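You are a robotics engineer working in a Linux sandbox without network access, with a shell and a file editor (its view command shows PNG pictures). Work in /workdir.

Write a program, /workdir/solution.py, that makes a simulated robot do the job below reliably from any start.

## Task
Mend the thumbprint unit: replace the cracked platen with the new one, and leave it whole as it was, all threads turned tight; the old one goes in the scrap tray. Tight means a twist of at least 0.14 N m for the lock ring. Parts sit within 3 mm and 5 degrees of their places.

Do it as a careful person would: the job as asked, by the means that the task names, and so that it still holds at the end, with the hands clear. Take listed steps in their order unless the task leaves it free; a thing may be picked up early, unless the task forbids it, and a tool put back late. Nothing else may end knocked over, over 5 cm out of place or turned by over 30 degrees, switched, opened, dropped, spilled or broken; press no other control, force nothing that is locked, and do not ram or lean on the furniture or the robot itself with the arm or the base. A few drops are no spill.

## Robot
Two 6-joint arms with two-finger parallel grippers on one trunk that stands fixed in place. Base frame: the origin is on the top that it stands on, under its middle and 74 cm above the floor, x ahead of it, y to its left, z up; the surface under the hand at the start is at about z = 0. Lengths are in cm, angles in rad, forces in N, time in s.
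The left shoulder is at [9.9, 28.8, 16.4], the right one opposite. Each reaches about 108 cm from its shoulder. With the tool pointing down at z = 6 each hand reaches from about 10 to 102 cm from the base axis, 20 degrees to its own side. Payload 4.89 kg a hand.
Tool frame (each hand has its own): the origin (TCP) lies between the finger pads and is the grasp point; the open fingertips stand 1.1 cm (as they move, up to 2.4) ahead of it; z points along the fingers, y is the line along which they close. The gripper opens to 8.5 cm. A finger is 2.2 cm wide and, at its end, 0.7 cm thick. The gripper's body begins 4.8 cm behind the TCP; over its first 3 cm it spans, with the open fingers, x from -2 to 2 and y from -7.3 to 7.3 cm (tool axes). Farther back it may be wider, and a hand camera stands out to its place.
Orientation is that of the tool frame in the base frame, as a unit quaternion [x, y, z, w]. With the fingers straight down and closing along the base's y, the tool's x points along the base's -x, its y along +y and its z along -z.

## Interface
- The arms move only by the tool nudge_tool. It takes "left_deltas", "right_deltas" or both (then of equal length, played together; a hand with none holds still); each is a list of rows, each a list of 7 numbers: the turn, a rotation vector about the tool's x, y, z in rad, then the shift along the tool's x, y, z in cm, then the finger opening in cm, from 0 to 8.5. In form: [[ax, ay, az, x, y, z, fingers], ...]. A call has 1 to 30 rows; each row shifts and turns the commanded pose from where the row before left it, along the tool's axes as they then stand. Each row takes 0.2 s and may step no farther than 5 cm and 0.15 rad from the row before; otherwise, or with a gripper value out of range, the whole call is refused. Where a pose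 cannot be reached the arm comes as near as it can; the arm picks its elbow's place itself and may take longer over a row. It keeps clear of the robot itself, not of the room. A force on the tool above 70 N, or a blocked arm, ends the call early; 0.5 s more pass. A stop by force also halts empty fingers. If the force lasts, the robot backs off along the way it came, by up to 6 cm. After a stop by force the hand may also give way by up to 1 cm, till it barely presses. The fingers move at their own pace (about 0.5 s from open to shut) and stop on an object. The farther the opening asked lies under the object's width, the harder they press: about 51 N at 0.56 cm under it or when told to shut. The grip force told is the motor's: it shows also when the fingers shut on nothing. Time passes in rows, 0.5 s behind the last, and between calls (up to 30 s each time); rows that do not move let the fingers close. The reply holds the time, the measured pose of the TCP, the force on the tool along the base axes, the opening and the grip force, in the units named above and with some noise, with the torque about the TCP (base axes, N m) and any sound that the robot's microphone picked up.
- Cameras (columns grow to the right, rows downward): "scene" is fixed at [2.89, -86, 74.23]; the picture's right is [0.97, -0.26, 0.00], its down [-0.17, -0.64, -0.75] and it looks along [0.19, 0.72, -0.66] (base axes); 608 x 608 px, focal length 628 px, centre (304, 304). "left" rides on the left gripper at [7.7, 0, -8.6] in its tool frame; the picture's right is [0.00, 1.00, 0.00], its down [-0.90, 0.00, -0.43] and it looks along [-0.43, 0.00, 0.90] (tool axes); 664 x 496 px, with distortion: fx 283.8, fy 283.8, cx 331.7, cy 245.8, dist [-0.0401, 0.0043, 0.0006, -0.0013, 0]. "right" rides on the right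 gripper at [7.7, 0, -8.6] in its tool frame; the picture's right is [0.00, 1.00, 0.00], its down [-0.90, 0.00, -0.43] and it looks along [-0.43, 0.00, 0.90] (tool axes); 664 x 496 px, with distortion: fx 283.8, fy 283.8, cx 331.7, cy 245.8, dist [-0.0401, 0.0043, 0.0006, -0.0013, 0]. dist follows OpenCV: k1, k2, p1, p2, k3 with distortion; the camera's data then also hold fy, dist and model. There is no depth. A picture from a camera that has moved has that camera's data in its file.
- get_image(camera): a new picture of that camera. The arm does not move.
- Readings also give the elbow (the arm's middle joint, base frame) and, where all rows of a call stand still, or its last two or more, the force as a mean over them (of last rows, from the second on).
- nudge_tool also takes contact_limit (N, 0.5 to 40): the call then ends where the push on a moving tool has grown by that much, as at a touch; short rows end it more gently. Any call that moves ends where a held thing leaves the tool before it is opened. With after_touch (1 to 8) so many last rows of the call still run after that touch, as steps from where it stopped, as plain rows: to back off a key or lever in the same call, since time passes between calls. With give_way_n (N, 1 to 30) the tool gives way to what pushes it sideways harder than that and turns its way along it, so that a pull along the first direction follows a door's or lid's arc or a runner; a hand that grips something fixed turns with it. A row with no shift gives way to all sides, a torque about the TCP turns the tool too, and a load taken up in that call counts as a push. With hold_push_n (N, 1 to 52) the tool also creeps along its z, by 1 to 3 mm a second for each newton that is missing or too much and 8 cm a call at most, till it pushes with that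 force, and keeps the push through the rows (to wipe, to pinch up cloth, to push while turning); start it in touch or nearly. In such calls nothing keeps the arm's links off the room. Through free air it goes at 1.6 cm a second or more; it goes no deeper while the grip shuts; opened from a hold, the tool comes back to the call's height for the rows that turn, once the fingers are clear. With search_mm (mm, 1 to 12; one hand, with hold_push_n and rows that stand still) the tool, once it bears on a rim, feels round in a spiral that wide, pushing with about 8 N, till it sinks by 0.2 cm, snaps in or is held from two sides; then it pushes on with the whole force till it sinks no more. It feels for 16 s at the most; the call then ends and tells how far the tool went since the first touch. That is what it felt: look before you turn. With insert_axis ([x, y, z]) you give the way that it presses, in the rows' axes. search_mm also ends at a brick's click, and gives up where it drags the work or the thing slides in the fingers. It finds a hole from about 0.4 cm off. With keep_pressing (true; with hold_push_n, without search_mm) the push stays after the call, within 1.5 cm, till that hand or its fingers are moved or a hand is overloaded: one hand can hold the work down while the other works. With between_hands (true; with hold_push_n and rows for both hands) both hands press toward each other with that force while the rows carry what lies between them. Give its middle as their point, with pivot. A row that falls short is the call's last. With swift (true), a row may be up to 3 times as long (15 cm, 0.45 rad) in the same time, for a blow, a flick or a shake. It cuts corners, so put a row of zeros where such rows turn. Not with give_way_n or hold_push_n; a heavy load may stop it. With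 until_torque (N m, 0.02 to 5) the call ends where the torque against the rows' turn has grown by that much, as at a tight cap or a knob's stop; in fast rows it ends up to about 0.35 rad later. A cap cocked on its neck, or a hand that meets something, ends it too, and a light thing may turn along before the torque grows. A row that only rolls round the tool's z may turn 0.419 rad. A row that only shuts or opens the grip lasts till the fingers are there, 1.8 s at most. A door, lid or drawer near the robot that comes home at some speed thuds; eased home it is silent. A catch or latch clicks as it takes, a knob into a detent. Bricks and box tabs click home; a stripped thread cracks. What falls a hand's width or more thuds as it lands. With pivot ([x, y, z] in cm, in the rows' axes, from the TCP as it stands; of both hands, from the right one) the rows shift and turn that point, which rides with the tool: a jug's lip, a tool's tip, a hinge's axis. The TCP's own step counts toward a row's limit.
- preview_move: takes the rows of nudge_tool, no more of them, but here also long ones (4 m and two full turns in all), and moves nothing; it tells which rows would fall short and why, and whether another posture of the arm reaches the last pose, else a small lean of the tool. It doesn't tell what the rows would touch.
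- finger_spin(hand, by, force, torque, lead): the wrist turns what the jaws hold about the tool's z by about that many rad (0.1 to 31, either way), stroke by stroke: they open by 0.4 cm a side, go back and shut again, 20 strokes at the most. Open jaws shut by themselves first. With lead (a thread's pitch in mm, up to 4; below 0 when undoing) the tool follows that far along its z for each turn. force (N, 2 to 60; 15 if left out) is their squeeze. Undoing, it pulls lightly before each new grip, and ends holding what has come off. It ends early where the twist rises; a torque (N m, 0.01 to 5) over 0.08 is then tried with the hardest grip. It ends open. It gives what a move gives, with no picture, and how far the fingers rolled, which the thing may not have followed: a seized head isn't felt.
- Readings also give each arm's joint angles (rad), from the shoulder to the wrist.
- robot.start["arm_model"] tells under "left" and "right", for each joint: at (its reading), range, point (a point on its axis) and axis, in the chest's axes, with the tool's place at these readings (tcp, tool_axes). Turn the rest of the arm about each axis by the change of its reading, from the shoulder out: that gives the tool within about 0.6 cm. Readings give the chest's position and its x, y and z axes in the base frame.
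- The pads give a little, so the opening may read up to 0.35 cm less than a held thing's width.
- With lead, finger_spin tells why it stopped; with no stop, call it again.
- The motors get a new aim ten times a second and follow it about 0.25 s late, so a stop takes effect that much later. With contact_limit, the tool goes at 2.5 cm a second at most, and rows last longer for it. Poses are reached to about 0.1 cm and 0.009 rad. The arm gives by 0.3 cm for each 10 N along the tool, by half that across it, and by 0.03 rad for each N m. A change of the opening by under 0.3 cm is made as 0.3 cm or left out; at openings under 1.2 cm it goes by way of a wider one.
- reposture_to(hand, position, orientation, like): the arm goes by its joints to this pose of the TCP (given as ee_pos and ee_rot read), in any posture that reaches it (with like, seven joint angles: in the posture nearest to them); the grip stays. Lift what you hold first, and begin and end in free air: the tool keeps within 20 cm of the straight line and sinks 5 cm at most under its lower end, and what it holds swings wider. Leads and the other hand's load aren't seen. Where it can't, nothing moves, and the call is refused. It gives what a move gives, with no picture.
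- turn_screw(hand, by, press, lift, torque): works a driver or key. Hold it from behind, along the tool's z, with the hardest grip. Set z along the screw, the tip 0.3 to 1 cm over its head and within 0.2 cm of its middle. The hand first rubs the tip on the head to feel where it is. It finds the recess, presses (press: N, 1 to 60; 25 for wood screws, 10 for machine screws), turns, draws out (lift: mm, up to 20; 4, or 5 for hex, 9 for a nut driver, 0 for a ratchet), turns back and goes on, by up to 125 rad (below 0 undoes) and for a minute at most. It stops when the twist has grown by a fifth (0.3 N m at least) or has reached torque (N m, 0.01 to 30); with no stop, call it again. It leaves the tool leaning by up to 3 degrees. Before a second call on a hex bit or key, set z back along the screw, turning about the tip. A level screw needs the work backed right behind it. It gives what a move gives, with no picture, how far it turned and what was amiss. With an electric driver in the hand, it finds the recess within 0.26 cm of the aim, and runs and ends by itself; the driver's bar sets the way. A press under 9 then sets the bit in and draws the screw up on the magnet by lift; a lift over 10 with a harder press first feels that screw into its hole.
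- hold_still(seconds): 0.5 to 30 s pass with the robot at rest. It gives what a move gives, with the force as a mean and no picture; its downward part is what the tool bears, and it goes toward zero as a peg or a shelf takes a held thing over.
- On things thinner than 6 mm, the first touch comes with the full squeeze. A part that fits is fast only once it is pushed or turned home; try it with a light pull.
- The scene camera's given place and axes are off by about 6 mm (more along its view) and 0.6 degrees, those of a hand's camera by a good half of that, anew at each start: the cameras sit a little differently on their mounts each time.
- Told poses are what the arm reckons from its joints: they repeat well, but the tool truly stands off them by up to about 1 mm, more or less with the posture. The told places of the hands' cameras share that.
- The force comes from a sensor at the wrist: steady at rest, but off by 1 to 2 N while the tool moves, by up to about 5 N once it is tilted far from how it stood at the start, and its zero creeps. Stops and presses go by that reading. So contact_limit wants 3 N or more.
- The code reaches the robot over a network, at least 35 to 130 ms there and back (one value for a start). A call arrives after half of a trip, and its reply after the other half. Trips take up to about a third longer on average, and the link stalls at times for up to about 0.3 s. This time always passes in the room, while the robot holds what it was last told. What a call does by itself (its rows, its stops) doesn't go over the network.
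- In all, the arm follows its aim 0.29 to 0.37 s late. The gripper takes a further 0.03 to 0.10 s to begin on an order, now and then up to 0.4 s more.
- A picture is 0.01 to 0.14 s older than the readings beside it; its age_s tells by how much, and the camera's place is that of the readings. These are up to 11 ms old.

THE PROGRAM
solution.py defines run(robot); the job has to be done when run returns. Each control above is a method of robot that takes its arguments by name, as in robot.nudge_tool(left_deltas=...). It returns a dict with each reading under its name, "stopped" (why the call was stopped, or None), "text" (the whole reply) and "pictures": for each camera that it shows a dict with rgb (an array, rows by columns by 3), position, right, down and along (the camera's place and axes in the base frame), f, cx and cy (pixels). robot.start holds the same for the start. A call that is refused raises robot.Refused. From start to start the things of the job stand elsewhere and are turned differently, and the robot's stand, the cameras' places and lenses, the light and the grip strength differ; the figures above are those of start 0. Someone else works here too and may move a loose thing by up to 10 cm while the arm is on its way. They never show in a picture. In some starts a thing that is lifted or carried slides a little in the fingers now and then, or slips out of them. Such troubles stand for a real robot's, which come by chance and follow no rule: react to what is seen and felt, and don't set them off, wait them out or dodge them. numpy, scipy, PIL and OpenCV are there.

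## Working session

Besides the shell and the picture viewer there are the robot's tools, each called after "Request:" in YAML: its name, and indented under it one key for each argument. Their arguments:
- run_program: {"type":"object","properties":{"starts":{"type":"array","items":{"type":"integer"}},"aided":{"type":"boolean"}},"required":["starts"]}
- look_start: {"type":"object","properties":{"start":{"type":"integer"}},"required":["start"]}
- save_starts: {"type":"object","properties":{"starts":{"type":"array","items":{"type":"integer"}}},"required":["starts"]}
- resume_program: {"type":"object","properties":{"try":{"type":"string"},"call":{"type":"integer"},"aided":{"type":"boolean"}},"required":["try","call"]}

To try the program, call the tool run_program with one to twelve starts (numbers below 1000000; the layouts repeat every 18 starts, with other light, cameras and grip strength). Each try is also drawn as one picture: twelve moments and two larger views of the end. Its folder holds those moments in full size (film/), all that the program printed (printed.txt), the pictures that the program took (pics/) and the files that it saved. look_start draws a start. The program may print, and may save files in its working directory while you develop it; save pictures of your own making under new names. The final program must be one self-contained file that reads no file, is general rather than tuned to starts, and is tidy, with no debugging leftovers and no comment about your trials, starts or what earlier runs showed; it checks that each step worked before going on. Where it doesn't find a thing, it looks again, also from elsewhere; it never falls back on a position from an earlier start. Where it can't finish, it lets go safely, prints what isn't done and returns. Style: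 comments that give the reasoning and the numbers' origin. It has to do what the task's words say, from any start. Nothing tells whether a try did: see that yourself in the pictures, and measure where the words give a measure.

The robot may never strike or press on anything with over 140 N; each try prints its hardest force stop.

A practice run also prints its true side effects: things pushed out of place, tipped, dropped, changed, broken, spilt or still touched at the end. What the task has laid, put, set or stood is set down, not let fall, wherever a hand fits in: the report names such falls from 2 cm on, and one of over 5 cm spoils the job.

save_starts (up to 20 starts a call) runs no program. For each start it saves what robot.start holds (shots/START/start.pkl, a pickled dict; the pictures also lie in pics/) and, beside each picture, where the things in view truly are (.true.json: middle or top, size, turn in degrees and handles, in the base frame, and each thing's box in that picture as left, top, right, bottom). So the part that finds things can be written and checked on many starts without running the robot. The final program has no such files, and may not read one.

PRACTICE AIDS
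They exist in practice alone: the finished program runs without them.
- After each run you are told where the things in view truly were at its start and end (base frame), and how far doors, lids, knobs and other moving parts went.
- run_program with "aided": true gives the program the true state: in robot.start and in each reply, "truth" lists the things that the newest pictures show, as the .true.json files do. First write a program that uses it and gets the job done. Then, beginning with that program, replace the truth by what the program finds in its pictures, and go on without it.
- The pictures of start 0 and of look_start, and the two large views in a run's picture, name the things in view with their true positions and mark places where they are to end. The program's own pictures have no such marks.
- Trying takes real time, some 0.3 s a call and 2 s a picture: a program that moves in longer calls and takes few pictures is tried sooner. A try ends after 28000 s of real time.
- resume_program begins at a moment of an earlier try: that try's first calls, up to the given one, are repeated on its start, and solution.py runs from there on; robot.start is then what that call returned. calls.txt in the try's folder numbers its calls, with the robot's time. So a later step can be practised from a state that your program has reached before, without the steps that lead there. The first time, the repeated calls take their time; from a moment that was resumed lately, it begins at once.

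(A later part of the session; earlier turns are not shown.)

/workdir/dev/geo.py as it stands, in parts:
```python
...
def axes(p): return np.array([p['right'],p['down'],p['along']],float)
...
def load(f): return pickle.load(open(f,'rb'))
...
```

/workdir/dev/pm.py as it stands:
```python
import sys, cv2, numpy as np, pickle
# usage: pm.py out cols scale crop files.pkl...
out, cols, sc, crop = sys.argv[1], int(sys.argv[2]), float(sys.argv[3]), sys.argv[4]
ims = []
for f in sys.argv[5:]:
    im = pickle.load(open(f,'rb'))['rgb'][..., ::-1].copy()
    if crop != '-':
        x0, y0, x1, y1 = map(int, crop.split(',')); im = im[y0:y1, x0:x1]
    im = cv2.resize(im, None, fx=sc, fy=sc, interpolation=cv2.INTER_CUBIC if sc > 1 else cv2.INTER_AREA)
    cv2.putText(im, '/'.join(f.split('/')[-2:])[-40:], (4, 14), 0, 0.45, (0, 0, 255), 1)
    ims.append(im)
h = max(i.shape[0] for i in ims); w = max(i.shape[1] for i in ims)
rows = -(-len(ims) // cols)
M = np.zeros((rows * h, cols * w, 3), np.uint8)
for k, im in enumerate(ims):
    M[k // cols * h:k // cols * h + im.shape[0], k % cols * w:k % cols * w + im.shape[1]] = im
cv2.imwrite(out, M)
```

View /tmp/a.png

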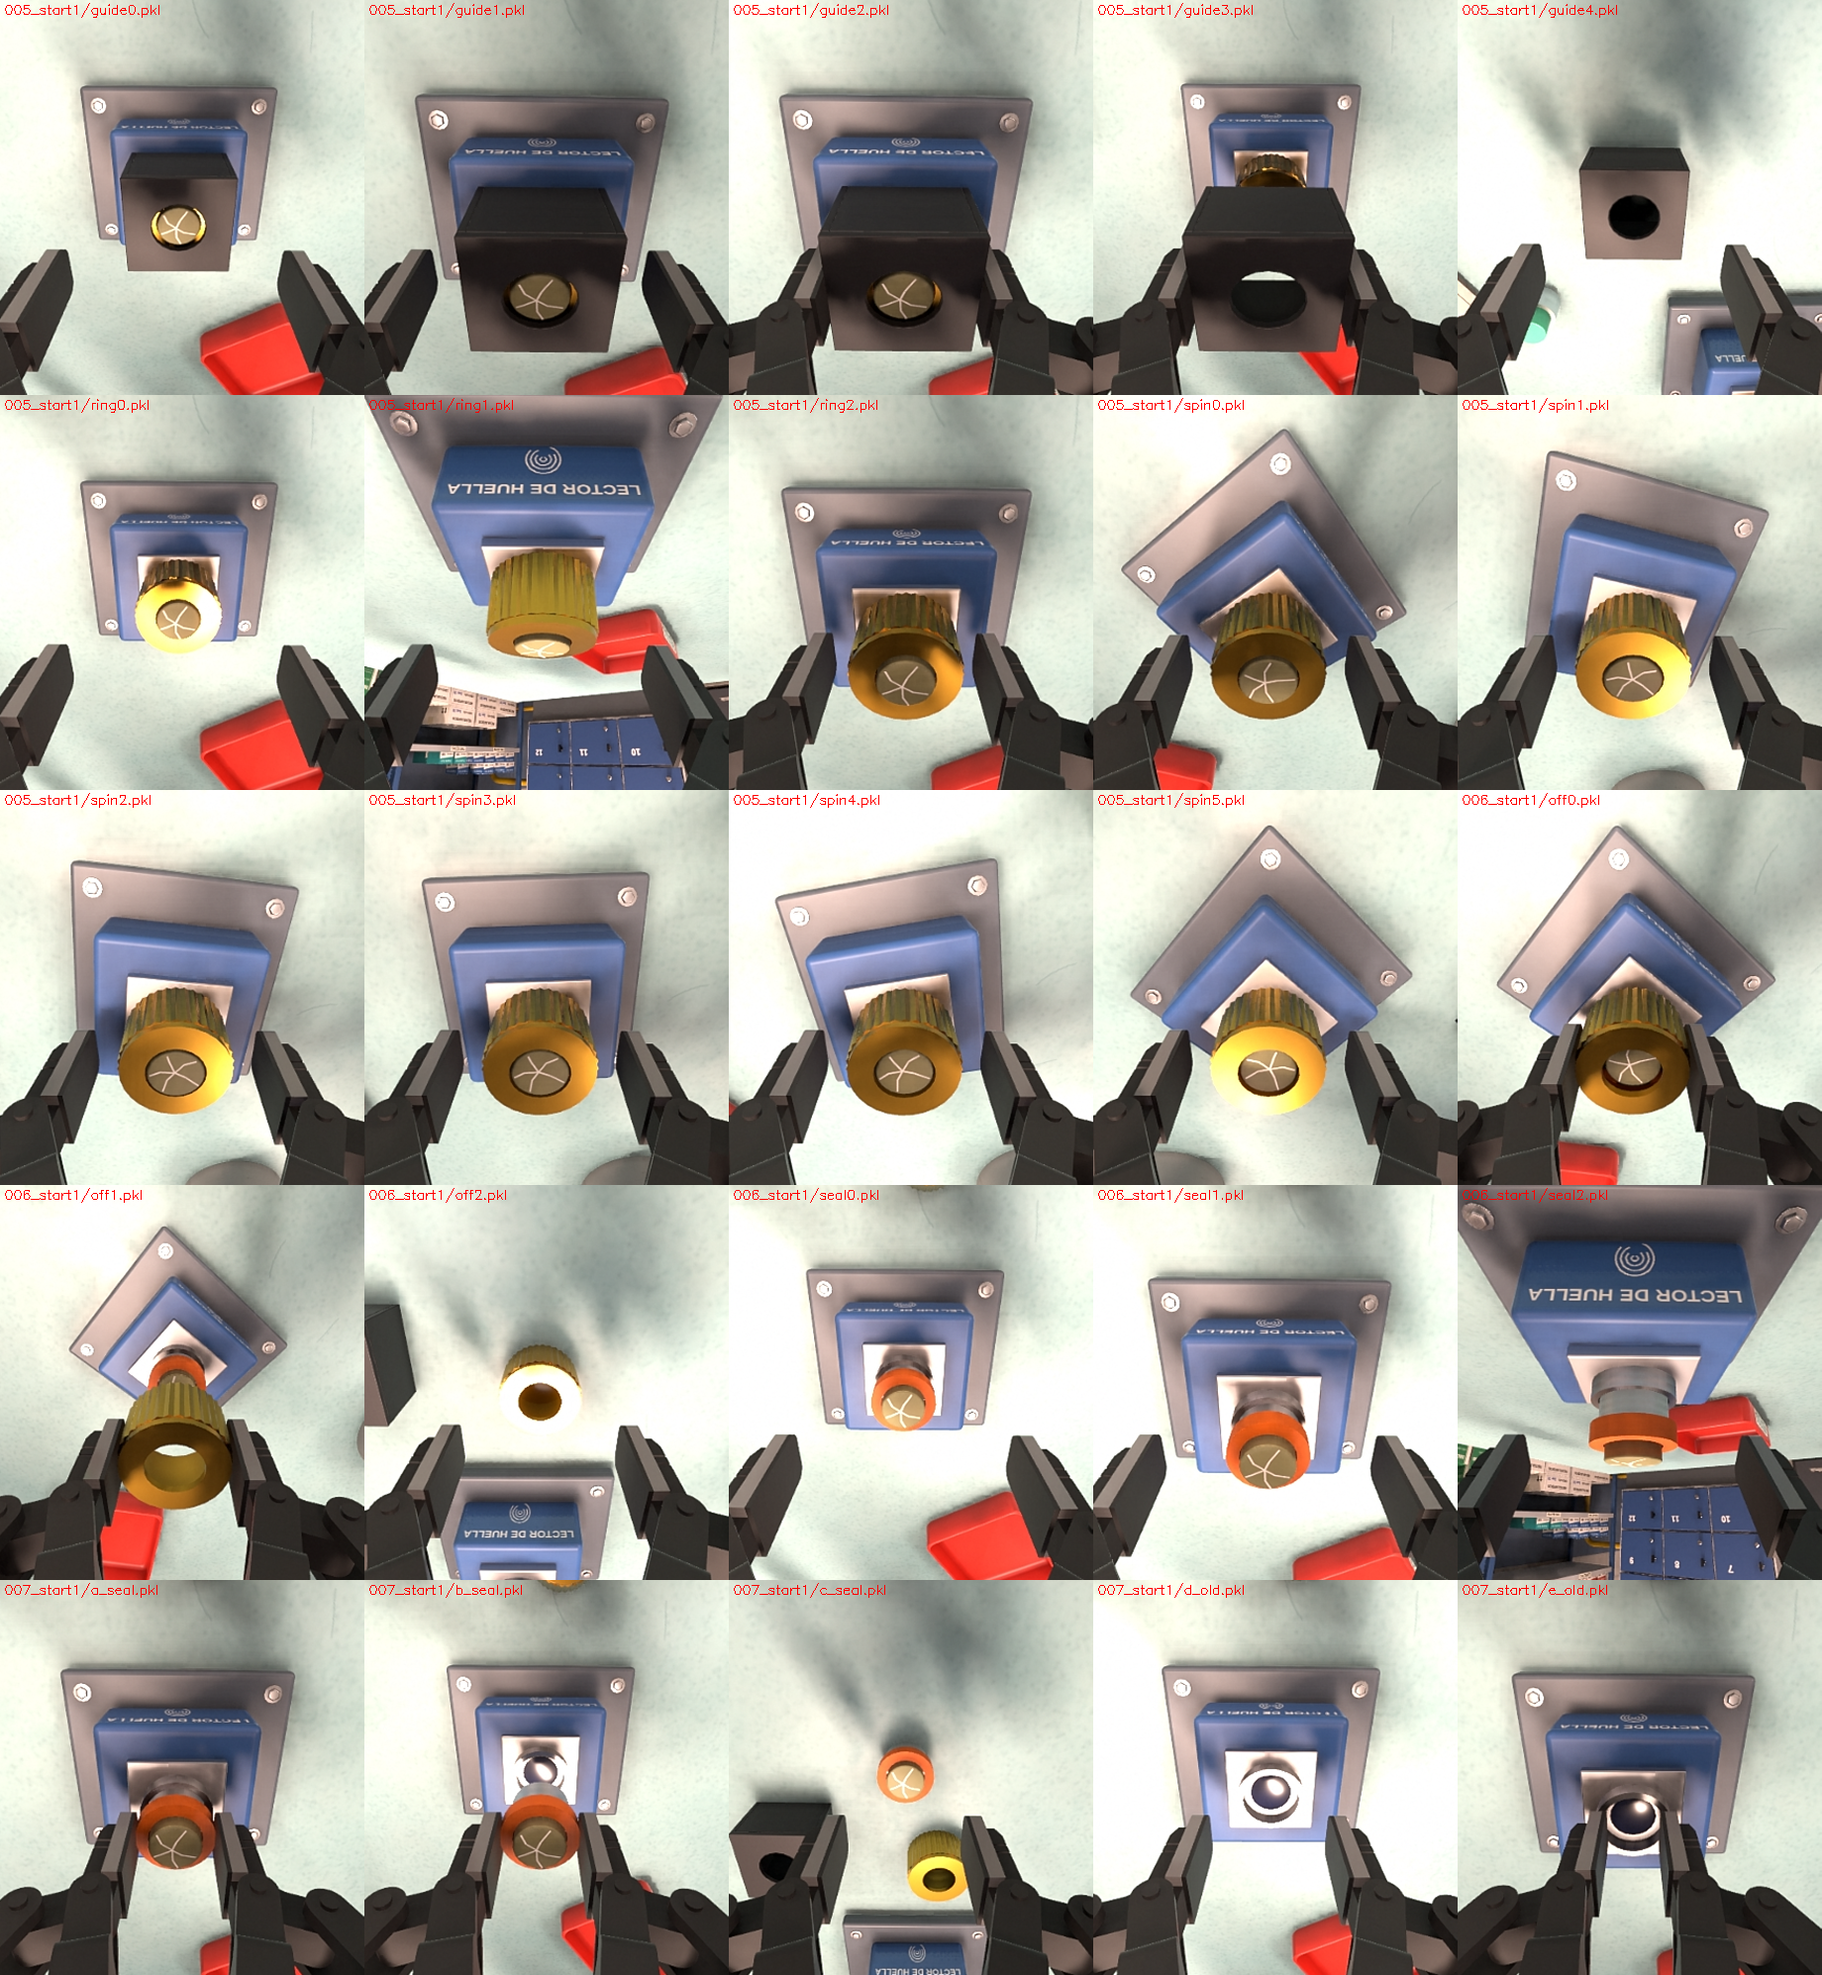

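```bash
cd /workdir && python3 - <<'E'
import json,glob,pickle,numpy as np
for i in range(18):
    th={}
    for f in glob.glob(f'shots/{i}/pics/*.true.json'):
        for t in json.load(open(f))['things']: th[t['name']]=t
    s=pickle.load(open(f'shots/{i}/start.pkl','rb'))
    g=lambda n:(th[n].get('centre',th[n].get('top'))[:2],th[n]['yaw']) if n in th else None
    print(i,'U',g('thumbprint unit'),'P',g('platen'),'T',g('scrap tray'),'L',g('leaflet'),s['left_ee_pos'],s['right_ee_pos'], [n for n in th if n not in('thumbprint unit','platen','scrap tray','leaflet','finger guide','cracked platen')])
p=pickle.load(open('runs/010_start3/cal2.pkl','rb'))
print({k:v for k,v in p.items() if k not in('rgb','truth','reply')}); print(p['reply'])
print(s['arm_model']['right'])
E
python3 dev/pm.py /tmp/a.png 2 3 190,90,490,370 runs/010_start9/cal2.pkl runs/010_start7/cal2.pkl runs/007_start1/d_old.pkl runs/006_start1/seal1.pkl
```

```text
0 U ([15.6, 0.4], -126.0) P ([24.9, -15.1], -26.0) T ([22.0, 29.0], -90.0) L ([50.8, -33.1], -89.0) [63.07, 44.72, 26.8] [53.12, -18.18, 31.33] []
1 U ([24.0, -4.5], -31.0) P ([35.2, -17.4], -25.0) T ([27.0, 19.0], -90.0) L ([49.1, -36.3], -89.0) [53.12, 18.27, 27.73] [50.32, -24.73, 27.44] []
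2 U ([22.3, -5.1], -98.0) P ([35.9, -18.4], -102.0) T ([17.0, 19.0], -90.0) L ([42.6, -44.8], -99.0) [53.46, 17.03, 26.45] [67.7, -44.01, 29.69] []
3 U ([25.0, -8.9], -135.0) P ([26.5, -26.2], -70.0) T ([27.0, 19.0], -90.0) L ([50.3, -31.5], -78.0) [62.05, 6.78, 27.6] [52.97, -50.7, 25.78] []
4 U ([24.0, 1.8], -72.0) P ([11.7, -16.5], -145.0) T ([27.0, 24.0], -90.0) L ([53.1, -32.1], -94.0) [54.73, 29.13, 31.17] [54.95, -11.32, 32.46] ['lock ring']
5 U ([21.6, 2.3], -150.0) P ([21.1, -15.6], 133.0) T ([32.0, 24.0], -90.0) L ([56.0, -33.8], -102.0) [50.98, 23.49, 30.8] [55.08, -10.72, 31.2] ['lock ring']
6 U ([28.9, -5.0], -95.0) P ([13.8, -11.8], 175.0) T ([22.0, 14.0], -90.0) L ([44.9, -45.7], -101.0) [61.06, 18.46, 25.98] [56.25, -41.07, 29.14] []
7 U ([9.9, -14.6], -48.0) P ([28.2, -4.9], -170.0) T ([22.0, 14.0], -90.0) L ([39.2, -36.5], -106.0) [46.7, -8.64, 34.34] [49.65, -59.01, 30.22] []
8 U ([17.4, -5.8], -73.0) P ([32.5, -3.1], -110.0) T ([27.0, 19.0], -90.0) L ([41.8, -35.8], -85.0) [46.31, 10.37, 36.14] [65.75, -46.36, 28.29] []
9 U ([20.0, 2.5], -152.0) P ([20.4, -27.5], 141.0) T ([22.0, 24.0], -90.0) L ([50.2, -36.8], -92.0) [55.24, 28.9, 28.21] [64.31, -28.1, 29.37] []
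10 U ([15.3, 15.0], 110.0) P ([4.5, 8.9], -3.0) T ([22.6, -11.3], 135.0) L None [40.85, 57.15, 29.06] [38.36, 5.95, 34.11] []
11 U ([31.6, -13.3], -69.0) P ([23.5, -36.3], 110.0) T ([27.0, 19.0], -90.0) L ([53.7, -41.5], -90.0) [56.0, 3.68, 33.47] [45.24, -45.97, 35.99] ['lock ring']
12 U ([13.4, 6.8], -106.0) P ([28.7, 1.8], 12.0) T ([22.0, 29.0], -90.0) L None [54.38, 56.93, 27.85] [38.7, 3.43, 34.92] []
13 U ([20.7, 3.1], -68.0) P ([31.8, -26.2], -120.0) T ([32.0, 24.0], -90.0) L ([49.8, -34.0], -83.0) [65.42, 30.54, 28.35] [53.84, -15.66, 35.2] []
14 U ([14.7, -8.9], -95.0) P ([27.7, -9.3], 50.0) T ([22.0, 14.0], -90.0) L ([45.9, -43.6], -104.0) [47.48, 0.43, 26.74] [45.0, -44.31, 27.3] ['lock ring']
15 U ([22.5, 0.4], -10.0) P ([15.4, -27.4], 29.0) T ([32.0, 24.0], -90.0) L ([49.4, -32.2], -104.0) [56.73, 26.53, 35.36] [61.56, -20.2, 31.6] []
16 U ([31.8, -10.6], -6.0) P ([13.0, -10.9], 151.0) T ([27.0, 19.0], -90.0) L ([56.3, -41.5], -92.0) [55.65, 7.06, 35.73] [64.05, -42.74, 28.99] []
17 U ([19.3, 3.5], -115.0) P ([35.9, -18.2], 66.0) T ([32.0, 24.0], -90.0) L ([55.3, -37.3], -96.0) [65.46, 37.99, 26.42] [54.36, -14.01, 33.47] []
{'position': array([ 19.5 , -14.29,  20.47]), 'right': array([-0.7075,  0.7067, -0.0035]), 'down': array([0.6363, 0.6392, 0.432 ]), 'along': array([ 0.3075,  0.3034, -0.9019]), 'f': 283.8, 'cx': 331.7, 'cy': 245.8, 'fy': 283.8, 'dist': array([-0.0401,  0.0043,  0.0006, -0.0013,  0.    ]), 'model': 'radial', 'age_s': 0.04, 'cam': 'right'}
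{'stopped': None, 'text': "time: 21.9\nleft_ee_pos: [35.87, 32.02, 35.92]\nleft_ee_rot: [0.0, 1.0, -0.002, -0.001]\nleft_force: [0.0, -0.8, -0.8]\nleft_mean force: [0.03, -0.56, -0.81]\nleft_moment: [0.11, 0.0, -0.03]\nleft_finger_gap: 8.51\nleft_finger_force: 0.0\nleft_joint angles: [-0.12, -0.494, 0.0, 1.902, 1.407, 1.567, -0.12]\nleft_elbow: [-13.92, 38.9, 53.8]\nright_ee_pos: [25.02, -8.88, 11.97]\nright_ee_rot: [-0.383, 0.924, -0.002, 0.001]\nright_force: [-0.4, -0.1, 0.1]\nright_mean force: [-0.15, -0.26, 0.19]\nright_moment: [0.02, -0.05, 0.01]\nright_finger_gap: 8.51\nright_finger_force: 0.0\nright_joint angles: [0.693, -0.154, 0.0, 2.328, 2.175, 1.574, -0.093]\nright_elbow: [0.61, -45.6, 58.4]\nright joints allow a turn about the tool's z of: [3.142, -2.967]\nchest position: [-0.0, -0.0, 16.41]\nchest axes: [[1.0, 0.0, 0.0], [0.0, 1.0, 0.0], [0.0, 0.0, 1.0]]", 'time': 21.9, 'left_ee_pos': [35.87, 32.02, 35.92], 'left_ee_rot': [0.0, 1.0, -0.002, -0.001], 'left_force': [0.0, -0.8, -0.8], 'left_mean force': [0.03, -0.56, -0.81], 'left_moment': [0.11, 0.0, -0.03], 'left_finger_gap': 8.51, 'left_finger_force': 0.0, 'left_joint angles': [-0.12, -0.494, 0.0, 1.902, 1.407, 1.567, -0.12], 'left_elbow': [-13.92, 38.9, 53.8], 'right_ee_pos': [25.02, -8.88, 11.97], 'right_ee_rot': [-0.383, 0.924, -0.002, 0.001], 'right_force': [-0.4, -0.1, 0.1], 'right_mean force': [-0.15, -0.26, 0.19], 'right_moment': [0.02, -0.05, 0.01], 'right_finger_gap': 8.51, 'right_finger_force': 0.0, 'right_joint angles': [0.693, -0.154, 0.0, 2.328, 2.175, 1.574, -0.093], 'right_elbow': [0.61, -45.6, 58.4], "right joints allow a turn about the tool's z of": [3.142, -2.967], 'chest position': [-0.0, -0.0, 16.41], 'chest axes': [[1.0, 0.0, 0.0], [0.0, 1.0, 0.0], [0.0, 0.0, 1.0]], 'truth': [{'name': 'thumbprint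 unit', 'centre': [25.0, -8.9, 3.2], 'size': [13.0, 12.0, 6.3], 'yaw': -135.0, 'tilt': 0, 'foot_top_z': [0.0, 6.3]}, {'name': 'platen', 'centre': [26.5, -26.2, 1.6], 'size': [2.8, 2.8, 3.2], 'yaw': -70.0, 'tilt': 0, 'foot_top_z': [0.0, 3.2]}, {'name': 'lock ring', 'centre': [25.0, -8.9, 7.0], 'size': [4.4, 4.4, 2.8], 'yaw': -135.0, 'tilt': 0, 'foot_top_z': [5.6, 8.4]}, {'name': 'finger guide', 'centre': [25.0, -8.9, 6.9], 'size': [5.5, 5.5, 3.8], 'yaw': -135.0, 'tilt': 0, 'foot_top_z': [5.0, 8.9]}, {'name': 'cracked platen', 'centre': [25.0, -8.9, 7.1], 'size': [2.8, 2.8, 3.2], 'yaw': -135.0, 'tilt': 0, 'foot_top_z': [5.5, 8.7]}, {'name': 'scrap tray', 'top': [27.0, 19.0, 0.4], 'size': [12.0, 9.0], 'yaw': -90.0}, {'name': 'scrap tray', 'centre': [27.0, 19.0, 1.4], 'size': [13.0, 10.0, 2.8], 'yaw': -90.0, 'tilt': 0, 'foot_top_z': [0.0, 2.8]}, {'name': 'leaflet', 'centre': [50.3, -31.5, 13.3], 'size': [42.0, 19.3, 26.5], 'yaw': -78.0, 'tilt': 0, 'foot_top_z': [0.0, 26.5]}]}
{'at': [0.28257, 0.11851, 0.0, 1.47585, 1.59418, 1.5708, 0.28257], 'range': [[-2.96706, 2.96706], [-1.65806, 1.95477], [0.0, 0.0], [0.03491, 2.86234], [-1.15192, 4.76475], [-2.96706, 2.96706], [-3.05433, 3.05433]], 'point': [[6.0, -42.0, 0.0], [2.15, -28.75, 0.0], [2.15, -28.75, 0.0], [10.63, -39.93, 42.21], [48.27, -29.0, 41.28], [44.73, -16.81, 41.28], [54.33, -14.02, 31.28]], 'axis': [[0.0, 0.0, 1.0], [-0.2788, 0.9604, 0.0], [0.0, 0.0, 0.0], [-0.2788, 0.9604, 0.0], [0.2788, -0.9604, 0.0], [-0.9604, -0.2788, 0.0001], [-0.0001, 0.0, -1.0]], 'slides': [False, False, False, False, False, False, False], 'tcp': [54.33, -14.02, 17.08], 'tool_axes': [[-1.0, 0.0, 0.0001], [0.0, 1.0, 0.0], [-0.0001, 0.0, -1.0]]}
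```

View /tmp/a.png

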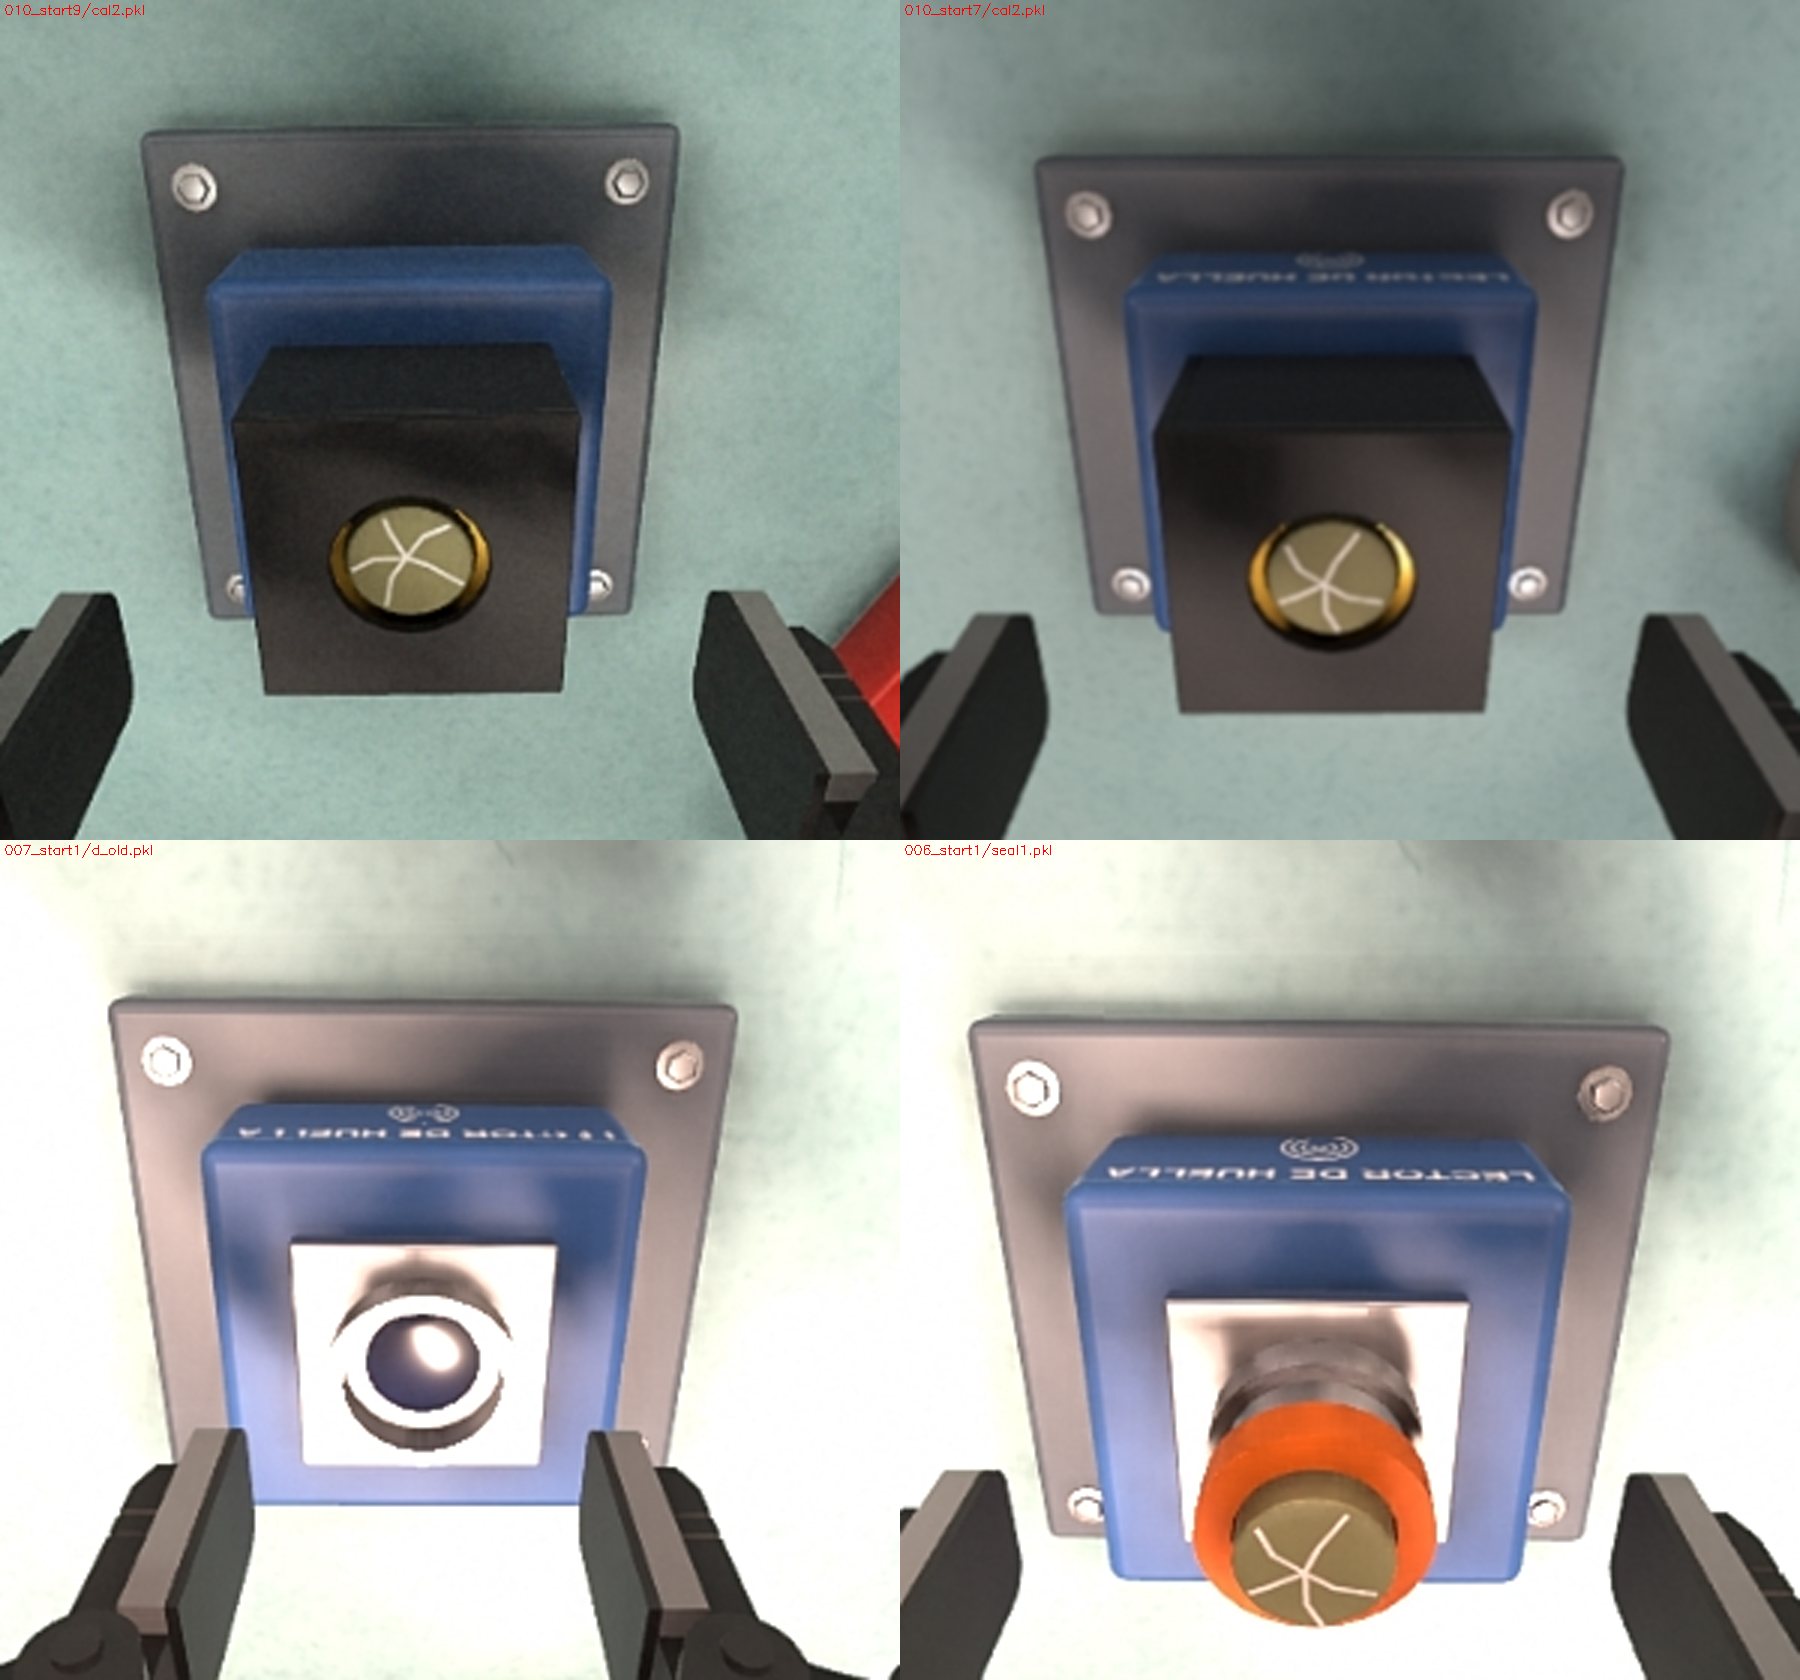

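```bash
mkdir -p /workdir/dev/src && cd /workdir && cat > dev/vis0.py <<'E'
import numpy as np, cv2, pickle
from scipy.spatial.transform import Rotation as Rot
from scipy.optimize import least_squares
from scipy.ndimage import map_coordinates

def block(sx, sy, z0, z1, r=0.0):
    k=np.array([[a*(sx/2-r), b*(sy/2-r), z] for a in (-1,1) for b in (-1,1) for z in (z0+r, z1-r)])
    if r==0: return k
    a=np.linspace(0,2*np.pi,16,endpoint=False)
    ball=np.array([[np.cos(e)*np.cos(t),np.cos(e)*np.sin(t),np.sin(e)] for e in np.linspace(-np.pi/2,np.pi/2,9) for t in a])
    return (k[:,None]+r*ball).reshape(-1,3)
def drum(d,*zs):
    a=np.linspace(0,2*np.pi,72,endpoint=False)
    return np.array([[d/2*np.cos(t),d/2*np.sin(t),z] for z in zs for t in a])

class View:
    def __init__(s,p,mount=np.zeros(6)):
        s.p=p; s.rgb=cv2.GaussianBlur(p['rgb'].astype(np.float32),(0,0),0.7)
        s.told=Rot.from_matrix(np.array([p['right'],p['down'],p['along']])).as_matrix()
        s.aim(mount)
        r=p['reply']; h=p['cam']
        s.tcp=np.array(r[h+'_ee_pos']); s.R=Rot.from_quat(r[h+'_ee_rot']).as_matrix(); s.gap=r[h+'_finger_gap']
    def aim(s,m):
        s.axes=Rot.from_rotvec(m[:3]).as_matrix()@s.told; s.place=s.p['position']+m[3:6]@s.told
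        s.fs=1+m[6] if len(m)>6 else 1
        s.dc=m[7:9] if len(m)>7 else np.zeros(2)
    def project(s,P):
        c=(P-s.place)@s.axes.T; z=np.maximum(c[...,2],0.5); x=c[...,0]/z; y=c[...,1]/z; r=x*x+y*y
        k1,k2,p1,p2,k3=s.p['dist']; k=1+r*(k1+r*(k2+r*k3))
        return np.stack([s.fs*s.p['f']*(x*k+2*p1*x*y+p2*(r+2*x*x))+s.p['cx']+s.dc[0], s.fs*s.p['fy']*(y*k+p1*(r+2*y*y)+2*p2*x*y)+s.p['cy']+s.dc[1]],-1)
    def cover(s,mask,P,grow=3):
        h=cv2.convexHull(np.round(s.project(P)).astype(np.int32))
        cv2.fillConvexPoly(mask,h,1); cv2.polylines(mask,[h],True,1,2*grow)
    def hand(s):
        m=np.zeros(s.rgb.shape[:2],np.uint8); g=s.gap/2
        tip=np.interp(s.gap,[0,3,4.4,5.5,8.5],[2.41,2.39,2.23,2.04,1.12])
        for sg in (-1,1):
            P=[[x,sg*y,z] for x in(-1.15,1.15) for y in (g,g+0.8) for z in (tip,tip-4)]
            s.cover(m,np.array(P)@s.R.T+s.tcp)
            P=[[x,sg*y,z] for x in(-1.2,1.2) for y in (g+0.7,g+1.4) for z in (tip-1.6,)]+[[x,sg*y,z] for x in (-2,2) for y in (g+.2,g+3.5) for z in (tip-4.2,)]+[[x,sg*y,-5] for x in (-2,2) for y in (1,7.5)]
            s.cover(m,np.array(P)@s.R.T+s.tcp)
        s.cover(m,block(4,15,-7,-4.3)@s.R.T+s.tcp)
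        m[:4]=m[-4:]=1; m[:,:4]=m[:,-4:]=1
        return m

def outline(v,P,spacing=3.0):
    """indices and weights of samples on the silhouette of the convex cloud P, and outward normals"""
    uv=v.project(P); h=cv2.convexHull(uv.astype(np.float32),returnPoints=False)[:,0]
    a,b=h,np.roll(h,-1); d=uv[b]-uv[a]; L=np.linalg.norm(d,axis=1); c=np.r_[0,np.cumsum(L)]
    t=np.arange(spacing/2,c[-1],spacing); k=np.searchsorted(c,t)-1; w=((t-c[k])/L[k])[:,None]
    n=np.c_[d[k,1],-d[k,0]]/L[k,None]
    return a[k],b[k],w,n
def seek(v,uv,n,cue,reach):
    s=np.arange(-reach-1.5,reach+1.6,0.5); t=np.c_[-n[:,1],n[:,0]]
    prof=0
    for o in (-1.2,0,1.2):
        q=(uv[:,None]+s[None,:,None]*n[:,None]+o*t[:,None]).astype(np.float32)
        prof=prof+cv2.remap(v.rgb,q,None,cv2.INTER_LINEAR)/3
    g=(prof[:,:-2]-prof[:,2:]); s=s[1:-1]
    e=np.linalg.norm(g,axis=2) if cue is None else g@np.array(cue)/np.linalg.norm(cue)
    peak=np.zeros_like(e); peak[:,1:-1]=np.where((e[:,1:-1]>=e[:,:-2])&(e[:,1:-1]>e[:,2:]),e[:,1:-1],0)
    k=np.clip(np.argmax(peak*np.exp(-0.5*(s/reach)**2),1),1,len(s)-2); i=np.arange(len(k))
    l,m,r=e[i,k-1],e[i,k],e[i,k+1]
    return s[k]+0.25*np.clip((l-r)/np.minimum(l-2*m+r,-1e-6),-1,1), peak[i,k]
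def match(v,model,reach,mask=None):
    """model: list of (world points, cue, solid), top first"""
    mask=v.hand() if mask is None else mask.copy(); out=[]
    for j,(P,cue,solid) in enumerate(model):
        a,b,w,n=outline(v,P); uv=v.project(P[a]*(1-w)+P[b]*w)
        q=np.clip(np.round(uv).astype(int),0,[mask.shape[1]-1,mask.shape[0]-1]); ok=mask[q[:,1],q[:,0]]==0
        if ok.any():
            a,b,w,n,uv=a[ok],b[ok],w[ok],n[ok],uv[ok]
            off,st=seek(v,uv,n,cue,reach)
            out.append((j,a,b,w,n,uv+n*off[:,None],st))
        if solid: v.cover(mask,P)
    return out
def resid(v,model,ms):
    r=[];W=[]
    for j,a,b,w,n,to,st in ms:
        P=model[j][0]; r.append(((v.project(P[a]*(1-w)+P[b]*w)-to)*n).sum(1)); W.append(np.clip((st-2)/6,0,1))
    return np.concatenate(r),np.concatenate(W)
def draw(v,model,ms,sc=2):
    im=cv2.resize(v.p['rgb'][...,::-1],None,fx=sc,fy=sc,interpolation=cv2.INTER_CUBIC)
    m=cv2.resize(v.hand(),None,fx=sc,fy=sc,interpolation=cv2.INTER_NEAREST); im[m>0]=im[m>0]*0.7+np.array([60,0,0])
    for j,a,b,w,n,to,st in ms:
        P=model[j][0]; uv=v.project(P[a]*(1-w)+P[b]*w)
        for x,y,s_,nn in zip(uv,to,st,n):
            good=s_>3 and abs((x-y)@nn)<1
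            cv2.circle(im,tuple(np.round((x+.5)*sc-.5).astype(int)),1,(0,255,0) if good else (0,0,255),-1)
    return im
def put(P,x,y,yaw): return P@Rot.from_euler('z',yaw).as_matrix().T+[x,y,0]
def load(f): return pickle.load(open(f,'rb'))
E
cat > dev/t1.py <<'E'
import sys; sys.path.insert(0,'dev')
from vis0 import *
np.set_printoptions(precision=3,suppress=True,linewidth=200)
for i in (0,3,10):
  for k in (0,2,3):
    p=load(f'runs/010_start{i}/cal{k}.pkl'); v=View(p)
    print(i,(p['position']-v.tcp)@v.R, (v.told@v.R)[2])
DARK=(-.3,-.7,-.6); BLUE=(-1,-.2,1)
def unit(d):
    return [(block(d[0],d[0],5.0,d[1]),(-.5,-.6,-.8),True),(block(d[2],d[3],-1,d[4],0.4)*[1,1,1],BLUE,True),(block(d[5],d[6],0,d[7],0.15),DARK,True)]
def unit(d):
    B=block(d[2],d[3],0.0,d[4],0.35); B[:,2]=np.maximum(B[:,2],d[7])
    return [(block(d[0],d[0],5.0,d[1]),(-.5,-.6,-.8),True),(B,BLUE,True),(block(d[5],d[6],0,d[7],0.15),DARK,True)]
d0=np.array([5.5,8.85,8.2,8.2,5.0,13,12,0.8])
allv=[]
for i in range(12):
    vs=[View(load(f'runs/010_start{i}/cal{k}.pkl')) for k in range(6)]
    t=[t for t in vs[0].p['truth'] if t['name']=='thumbprint unit'][0]
    x0=np.r_[t['centre'][:2],np.radians(t['yaw']),np.zeros(6),d0]; x=x0.copy()
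    def mod(x): return [(put(P,*x[:3]),c,s) for P,c,s in unit(x[9:])]
    for it,reach in enumerate((10,8,5,3,2,2)):
        M=mod(x)
        for v in vs: v.aim(x[3:9])
        ms=[match(v,M,reach) for v in vs]
        def f(x):
            M=mod(x); out=[]
            for v,m in zip(vs,ms):
                v.aim(x[3:9]); r,W=resid(v,M,m); out.append(r*W)
            out.append((x[9:]-d0)*(30 if it<2 else 1)); out.append(x[3:9]/[.01,.01,.01,.3,.3,.3]*.3)
            return np.concatenate(out)
        x=least_squares(f,x,loss='cauchy',f_scale=max(.4,reach/4),max_nfev=12,x_scale='jac').x
    r=f(x)
    print(i,'d',(x-x0)[:3],'rot',np.degrees(x[3:6]),'t',x[6:9],'dims',x[9:],'med',np.median(abs(r)).round(2))
    if i in(1,5):
        M=mod(x); cv2.imwrite(f'/tmp/f{i}.png',np.vstack([np.hstack([draw(v,M,m)[100:900,250:1100] for v,m in list(zip(vs,ms))[k:k+2]]) for k in (0,2)]))
E
time python3 dev/t1.py
```

```text
0 [ 7.678 -0.021 -8.517] [-0.431 -0.002  0.902]
0 [ 7.697 -0.027 -8.547] [-0.428  0.002  0.904]
0 [ 7.678  0.043 -8.549] [-0.43   0.001  0.903]
3 [ 7.767 -0.023 -8.517] [-0.43   0.002  0.903]
3 [ 7.726  0.044 -8.503] [-0.432  0.001  0.902]
3 [ 7.686 -0.008 -8.484] [-0.43  -0.001  0.903]
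10 [ 7.527 -0.05  -8.61 ] [-0.431 -0.     0.903]
10 [ 7.605  0.135 -8.603] [-0.429 -0.     0.903]
10 [ 7.832  0.013 -8.619] [-0.431  0.002  0.902]
0 d [ 0.     0.037 -0.02 ] rot [ 0.584  0.19  -0.948] t [0.275 0.083 0.607] dims [ 5.51   8.882  7.982  7.94   5.135 12.989 11.969  1.435] med 0.14
1 d [-0.018  0.099 -0.006] rot [ 0.548 -0.076  0.203] t [ 0.133 -0.391 -0.03 ] dims [ 5.516  8.846  7.951  7.981  5.105 12.969 11.963  1.437] med 0.15
2 d [ 0.034 -0.03   0.009] rot [ 0.482 -0.227  0.359] t [ 0.321 -0.382 -0.591] dims [ 5.513  8.848  7.966  7.949  5.17  13.01  11.995  1.385] med 0.18
3 d [-0.025  0.067  0.068] rot [ 0.329 -1.86   3.941] t [-0.704  0.469 -0.303] dims [ 5.504  8.809  7.971  7.94   5.096 12.975 11.958  1.403] med 0.17
4 d [ 0.012 -0.003 -0.017] rot [ 0.596  0.186 -0.026] t [ 0.312 -0.12  -0.791] dims [ 5.53   8.848  7.963  7.993  5.131 13.006 12.002  1.436] med 0.16
5 d [0.068 0.031 0.004] rot [ 0.537 -0.147  0.115] t [-0.166 -0.026 -0.825] dims [ 5.513  8.866  7.991  7.953  5.158 12.99  11.979  1.468] med 0.16
6 d [-0.05   0.006  0.208] rot [ 0.104 -5.805 10.981] t [-1.757  0.282  0.519] dims [ 5.491  8.875  7.968  7.94   5.116 13.038 11.979  1.329] med 0.18
7 d [-0.058 -0.085 -0.007] rot [ 0.194  0.022 -0.133] t [-0.168 -0.097 -0.292] dims [ 5.501  8.846  7.923  7.977  5.123 12.965 11.978  1.431] med 0.2
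8 d [ 0.015 -0.062  0.009] rot [ 0.075 -0.292  0.645] t [-0.002  0.12   0.54 ] dims [ 5.497  8.826  7.943  7.975  5.105 13.006 11.979  1.351] med 0.22
9 d [-0.001  0.013 -0.   ] rot [ 0.526  0.256 -0.502] t [ 0.294  0.073 -0.699] dims [ 5.519  8.838  7.989  7.956  5.099 12.984 11.971  1.42 ] med 0.15
10 d [ 0.094  0.01  -0.01 ] rot [ 0.16   0.084 -0.373] t [-0.071  0.022 -0.358] dims [ 5.503  8.838  7.979  7.947  5.102 12.976 11.953  1.427] med 0.14
11 d [ 0.08  -0.038  0.164] rot [ 0.413 -4.293  8.45 ] t [-1.132 -0.211  0.169] dims [ 5.504  8.827  7.941  7.955  5.128 12.962 11.944  1.434] med 0.18
real	0m18.107s
user	0m34.660s
sys	0m0.202s
```

```bash
cd /workdir && cat > dev/t2.py <<'E'
import sys; sys.path.insert(0,'dev')
from vis0 import *
np.set_printoptions(precision=3,suppress=True,linewidth=200)
for i in (0,3,10,11):
  for k in ['survey_left','survey_right']+[f'cal{k}' for k in range(6)]+['plat']:
    try: p=load(f'runs/010_start{i}/{k}.pkl')
    except: continue
    v=View(p)
    print(i,k,p['cam'],v.tcp,(p['position']-v.tcp)@v.R, p['position']-v.tcp-v.R@[7.7,0,-8.56], np.degrees(np.arccos((v.told@v.R)[2,2])).round(2), p['reply']['time'])
for i in range(6):
    s=load(f'shots/{i}/start.pkl')
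    for h in('left','right'):
        p=s['pictures'][h]; R=Rot.from_quat(s[h+'_ee_rot']).as_matrix()
        print(i,h,(p['position']-s[h+'_ee_pos'])@R,p['along']@R)
E
python3 dev/t2.py
```

```text
0 survey_left left [25.98 17.05 33.98] [ 7.576  0.077 -8.63 ] [0.124 0.077 0.071] 25.33 7.7
0 survey_right right [ 25.98 -15.03  34.04] [ 7.673 -0.038 -8.525] [ 0.027 -0.038 -0.035] 25.38 7.7
0 cal0 right [15.63  0.5  19.04] [ 7.678 -0.021 -8.517] [ 0.006 -0.03  -0.043] 25.53 13.5
0 cal1 right [15.63  0.35 11.93] [ 7.685 -0.025 -8.55 ] [-0.002 -0.029 -0.01 ] 25.44 15.6
0 cal2 right [15.61  0.35 12.05] [ 7.697 -0.027 -8.547] [ 0.024 -0.013 -0.013] 25.33 19.9
0 cal3 right [15.62  0.38 12.04] [ 7.678  0.043 -8.549] [-0.043 -0.022 -0.011] 25.48 24.2
0 cal4 right [15.62  0.35 19.05] [ 7.687  0.02  -8.516] [-0.022 -0.008 -0.044] 25.55 26.4
0 cal5 right [15.59  0.32 19.05] [ 7.68  -0.019 -8.525] [ 0.027  0.005 -0.035] 25.37 30.6
0 plat right [ 26.82 -13.1   20.  ] [ 7.709 -0.018 -8.519] [-0.003 -0.02  -0.041] 25.45 32.5
3 survey_left left [26.1  17.03 33.97] [ 7.67  -0.063 -8.62 ] [ 0.03  -0.063  0.06 ] 25.55 8.6
3 survey_right right [ 25.92 -15.06  33.94] [ 7.704  0.    -8.529] [-0.004  0.    -0.031] 25.46 8.6
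3 cal0 right [24.98 -8.87 19.04] [ 7.767 -0.023 -8.517] [-0.063  0.031 -0.043] 25.44 15.2
3 cal1 right [25.03 -8.88 11.99] [ 7.796  0.008 -8.505] [-0.062  0.074 -0.054] 25.52 17.5
3 cal2 right [25.02 -8.88 11.97] [ 7.726  0.044 -8.503] [-0.049  0.012 -0.057] 25.57 21.9
3 cal3 right [25.   -8.87 11.98] [ 7.686 -0.008 -8.484] [-0.004  0.016 -0.076] 25.5 26.4
3 cal4 right [25.04 -8.91 18.96] [ 7.728 -0.002 -8.534] [ 0.021 -0.018 -0.026] 25.5 28.6
3 cal5 right [25.03 -8.92 18.94] [ 7.748  0.017 -8.528] [-0.046 -0.022 -0.032] 25.59 33.1
3 plat right [ 28.5  -24.19  19.97] [ 7.757  0.055 -8.519] [-0.071  0.035 -0.04 ] 25.59 34.8
10 survey_left left [25.96 17.   33.98] [ 7.513 -0.003 -8.625] [ 0.187 -0.003  0.065] 25.38 7.0
10 survey_right right [ 25.98 -14.95  33.94] [ 7.72  0.   -8.52] [-0.02  0.   -0.04] 25.44 7.0
10 cal0 left [15.31 14.98 19.02] [ 7.527 -0.05  -8.61 ] [0.18  0.012 0.05 ] 25.5 12.3
10 cal1 left [15.29 14.99 12.05] [ 7.554 -0.052 -8.593] [0.155 0.001 0.033] 25.56 14.3
10 cal2 left [15.31 14.97 12.03] [ 7.605  0.135 -8.603] [ 0.159 -0.044  0.043] 25.44 18.6
10 cal3 left [15.35 15.   11.98] [ 7.832  0.013 -8.619] [0.128 0.033 0.06 ] 25.55 22.8
10 cal4 left [15.28 14.98 18.99] [ 7.826  0.067 -8.622] [ 0.141 -0.019  0.062] 25.59 24.8
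10 cal5 left [15.28 15.   19.03] [ 7.607  0.142 -8.62 ] [ 0.165 -0.039  0.06 ] 25.44 29.0
10 plat left [ 6.48  6.88 20.03] [ 7.547  0.051 -8.595] [0.161 0.004 0.035] 25.41 31.4
11 survey_left left [26.02 16.98 34.04] [ 7.78 -0.01 -8.62] [-0.08 -0.01  0.06] 25.53 7.2
11 survey_right right [ 25.94 -14.97  34.13] [ 7.62 -0.   -8.54] [ 0.08  0.   -0.02] 25.49 7.2
11 cal0 right [ 31.54 -13.38  19.02] [ 7.648 -0.001 -8.536] [ 0.018 -0.048 -0.024] 25.61 14.2
11 cal1 right [ 31.64 -13.28  11.99] [ 7.682  0.009 -8.523] [ 0.015 -0.014 -0.037] 25.62 16.4
11 cal2 right [ 31.64 -13.27  11.97] [ 7.67   0.006 -8.542] [ 0.026  0.016 -0.018] 25.53 20.7
11 cal3 right [ 31.65 -13.26  11.95] [ 7.673 -0.009 -8.549] [-0.002  0.028 -0.011] 25.4 25.1
11 cal4 right [ 31.58 -13.29  19.01] [ 7.683 -0.005 -8.549] [-0.002  0.018 -0.011] 25.4 27.2
11 cal5 right [ 31.57 -13.3   19.  ] [ 7.661 -0.015 -8.528] [ 0.041 -0.    -0.032] 25.46 31.6
11 plat right [ 25.64 -34.23  20.13] [ 7.676 -0.015 -8.54 ] [ 0.028 -0.008 -0.02 ] 25.44 33.6
0 left [ 7.58  0.11 -8.62] [-0.429 -0.001  0.903]
0 right [ 7.693 -0.028 -8.505] [-0.429 -0.001  0.904]
1 left [ 7.786 -0.047 -8.621] [-0.428  0.     0.904]
1 right [ 7.653  0.    -8.535] [-0.429 -0.     0.903]
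2 left [ 7.646 -0.1   -8.611] [-0.43  -0.     0.903]
2 right [ 7.69  0.04 -8.53] [-0.431 -0.001  0.902]
3 left [ 7.65  -0.063 -8.59 ] [-0.431  0.     0.903]
3 right [ 7.743  0.027 -8.505] [-0.431  0.     0.902]
4 left [ 7.65  0.1  -8.62] [-0.43  -0.     0.903]
4 right [ 7.68 -0.03 -8.53] [-0.43   0.     0.903]
5 left [ 7.813  0.01  -8.626] [-0.428 -0.001  0.904]
5 right [ 7.623 -0.015 -8.545] [-0.428  0.     0.904]
```

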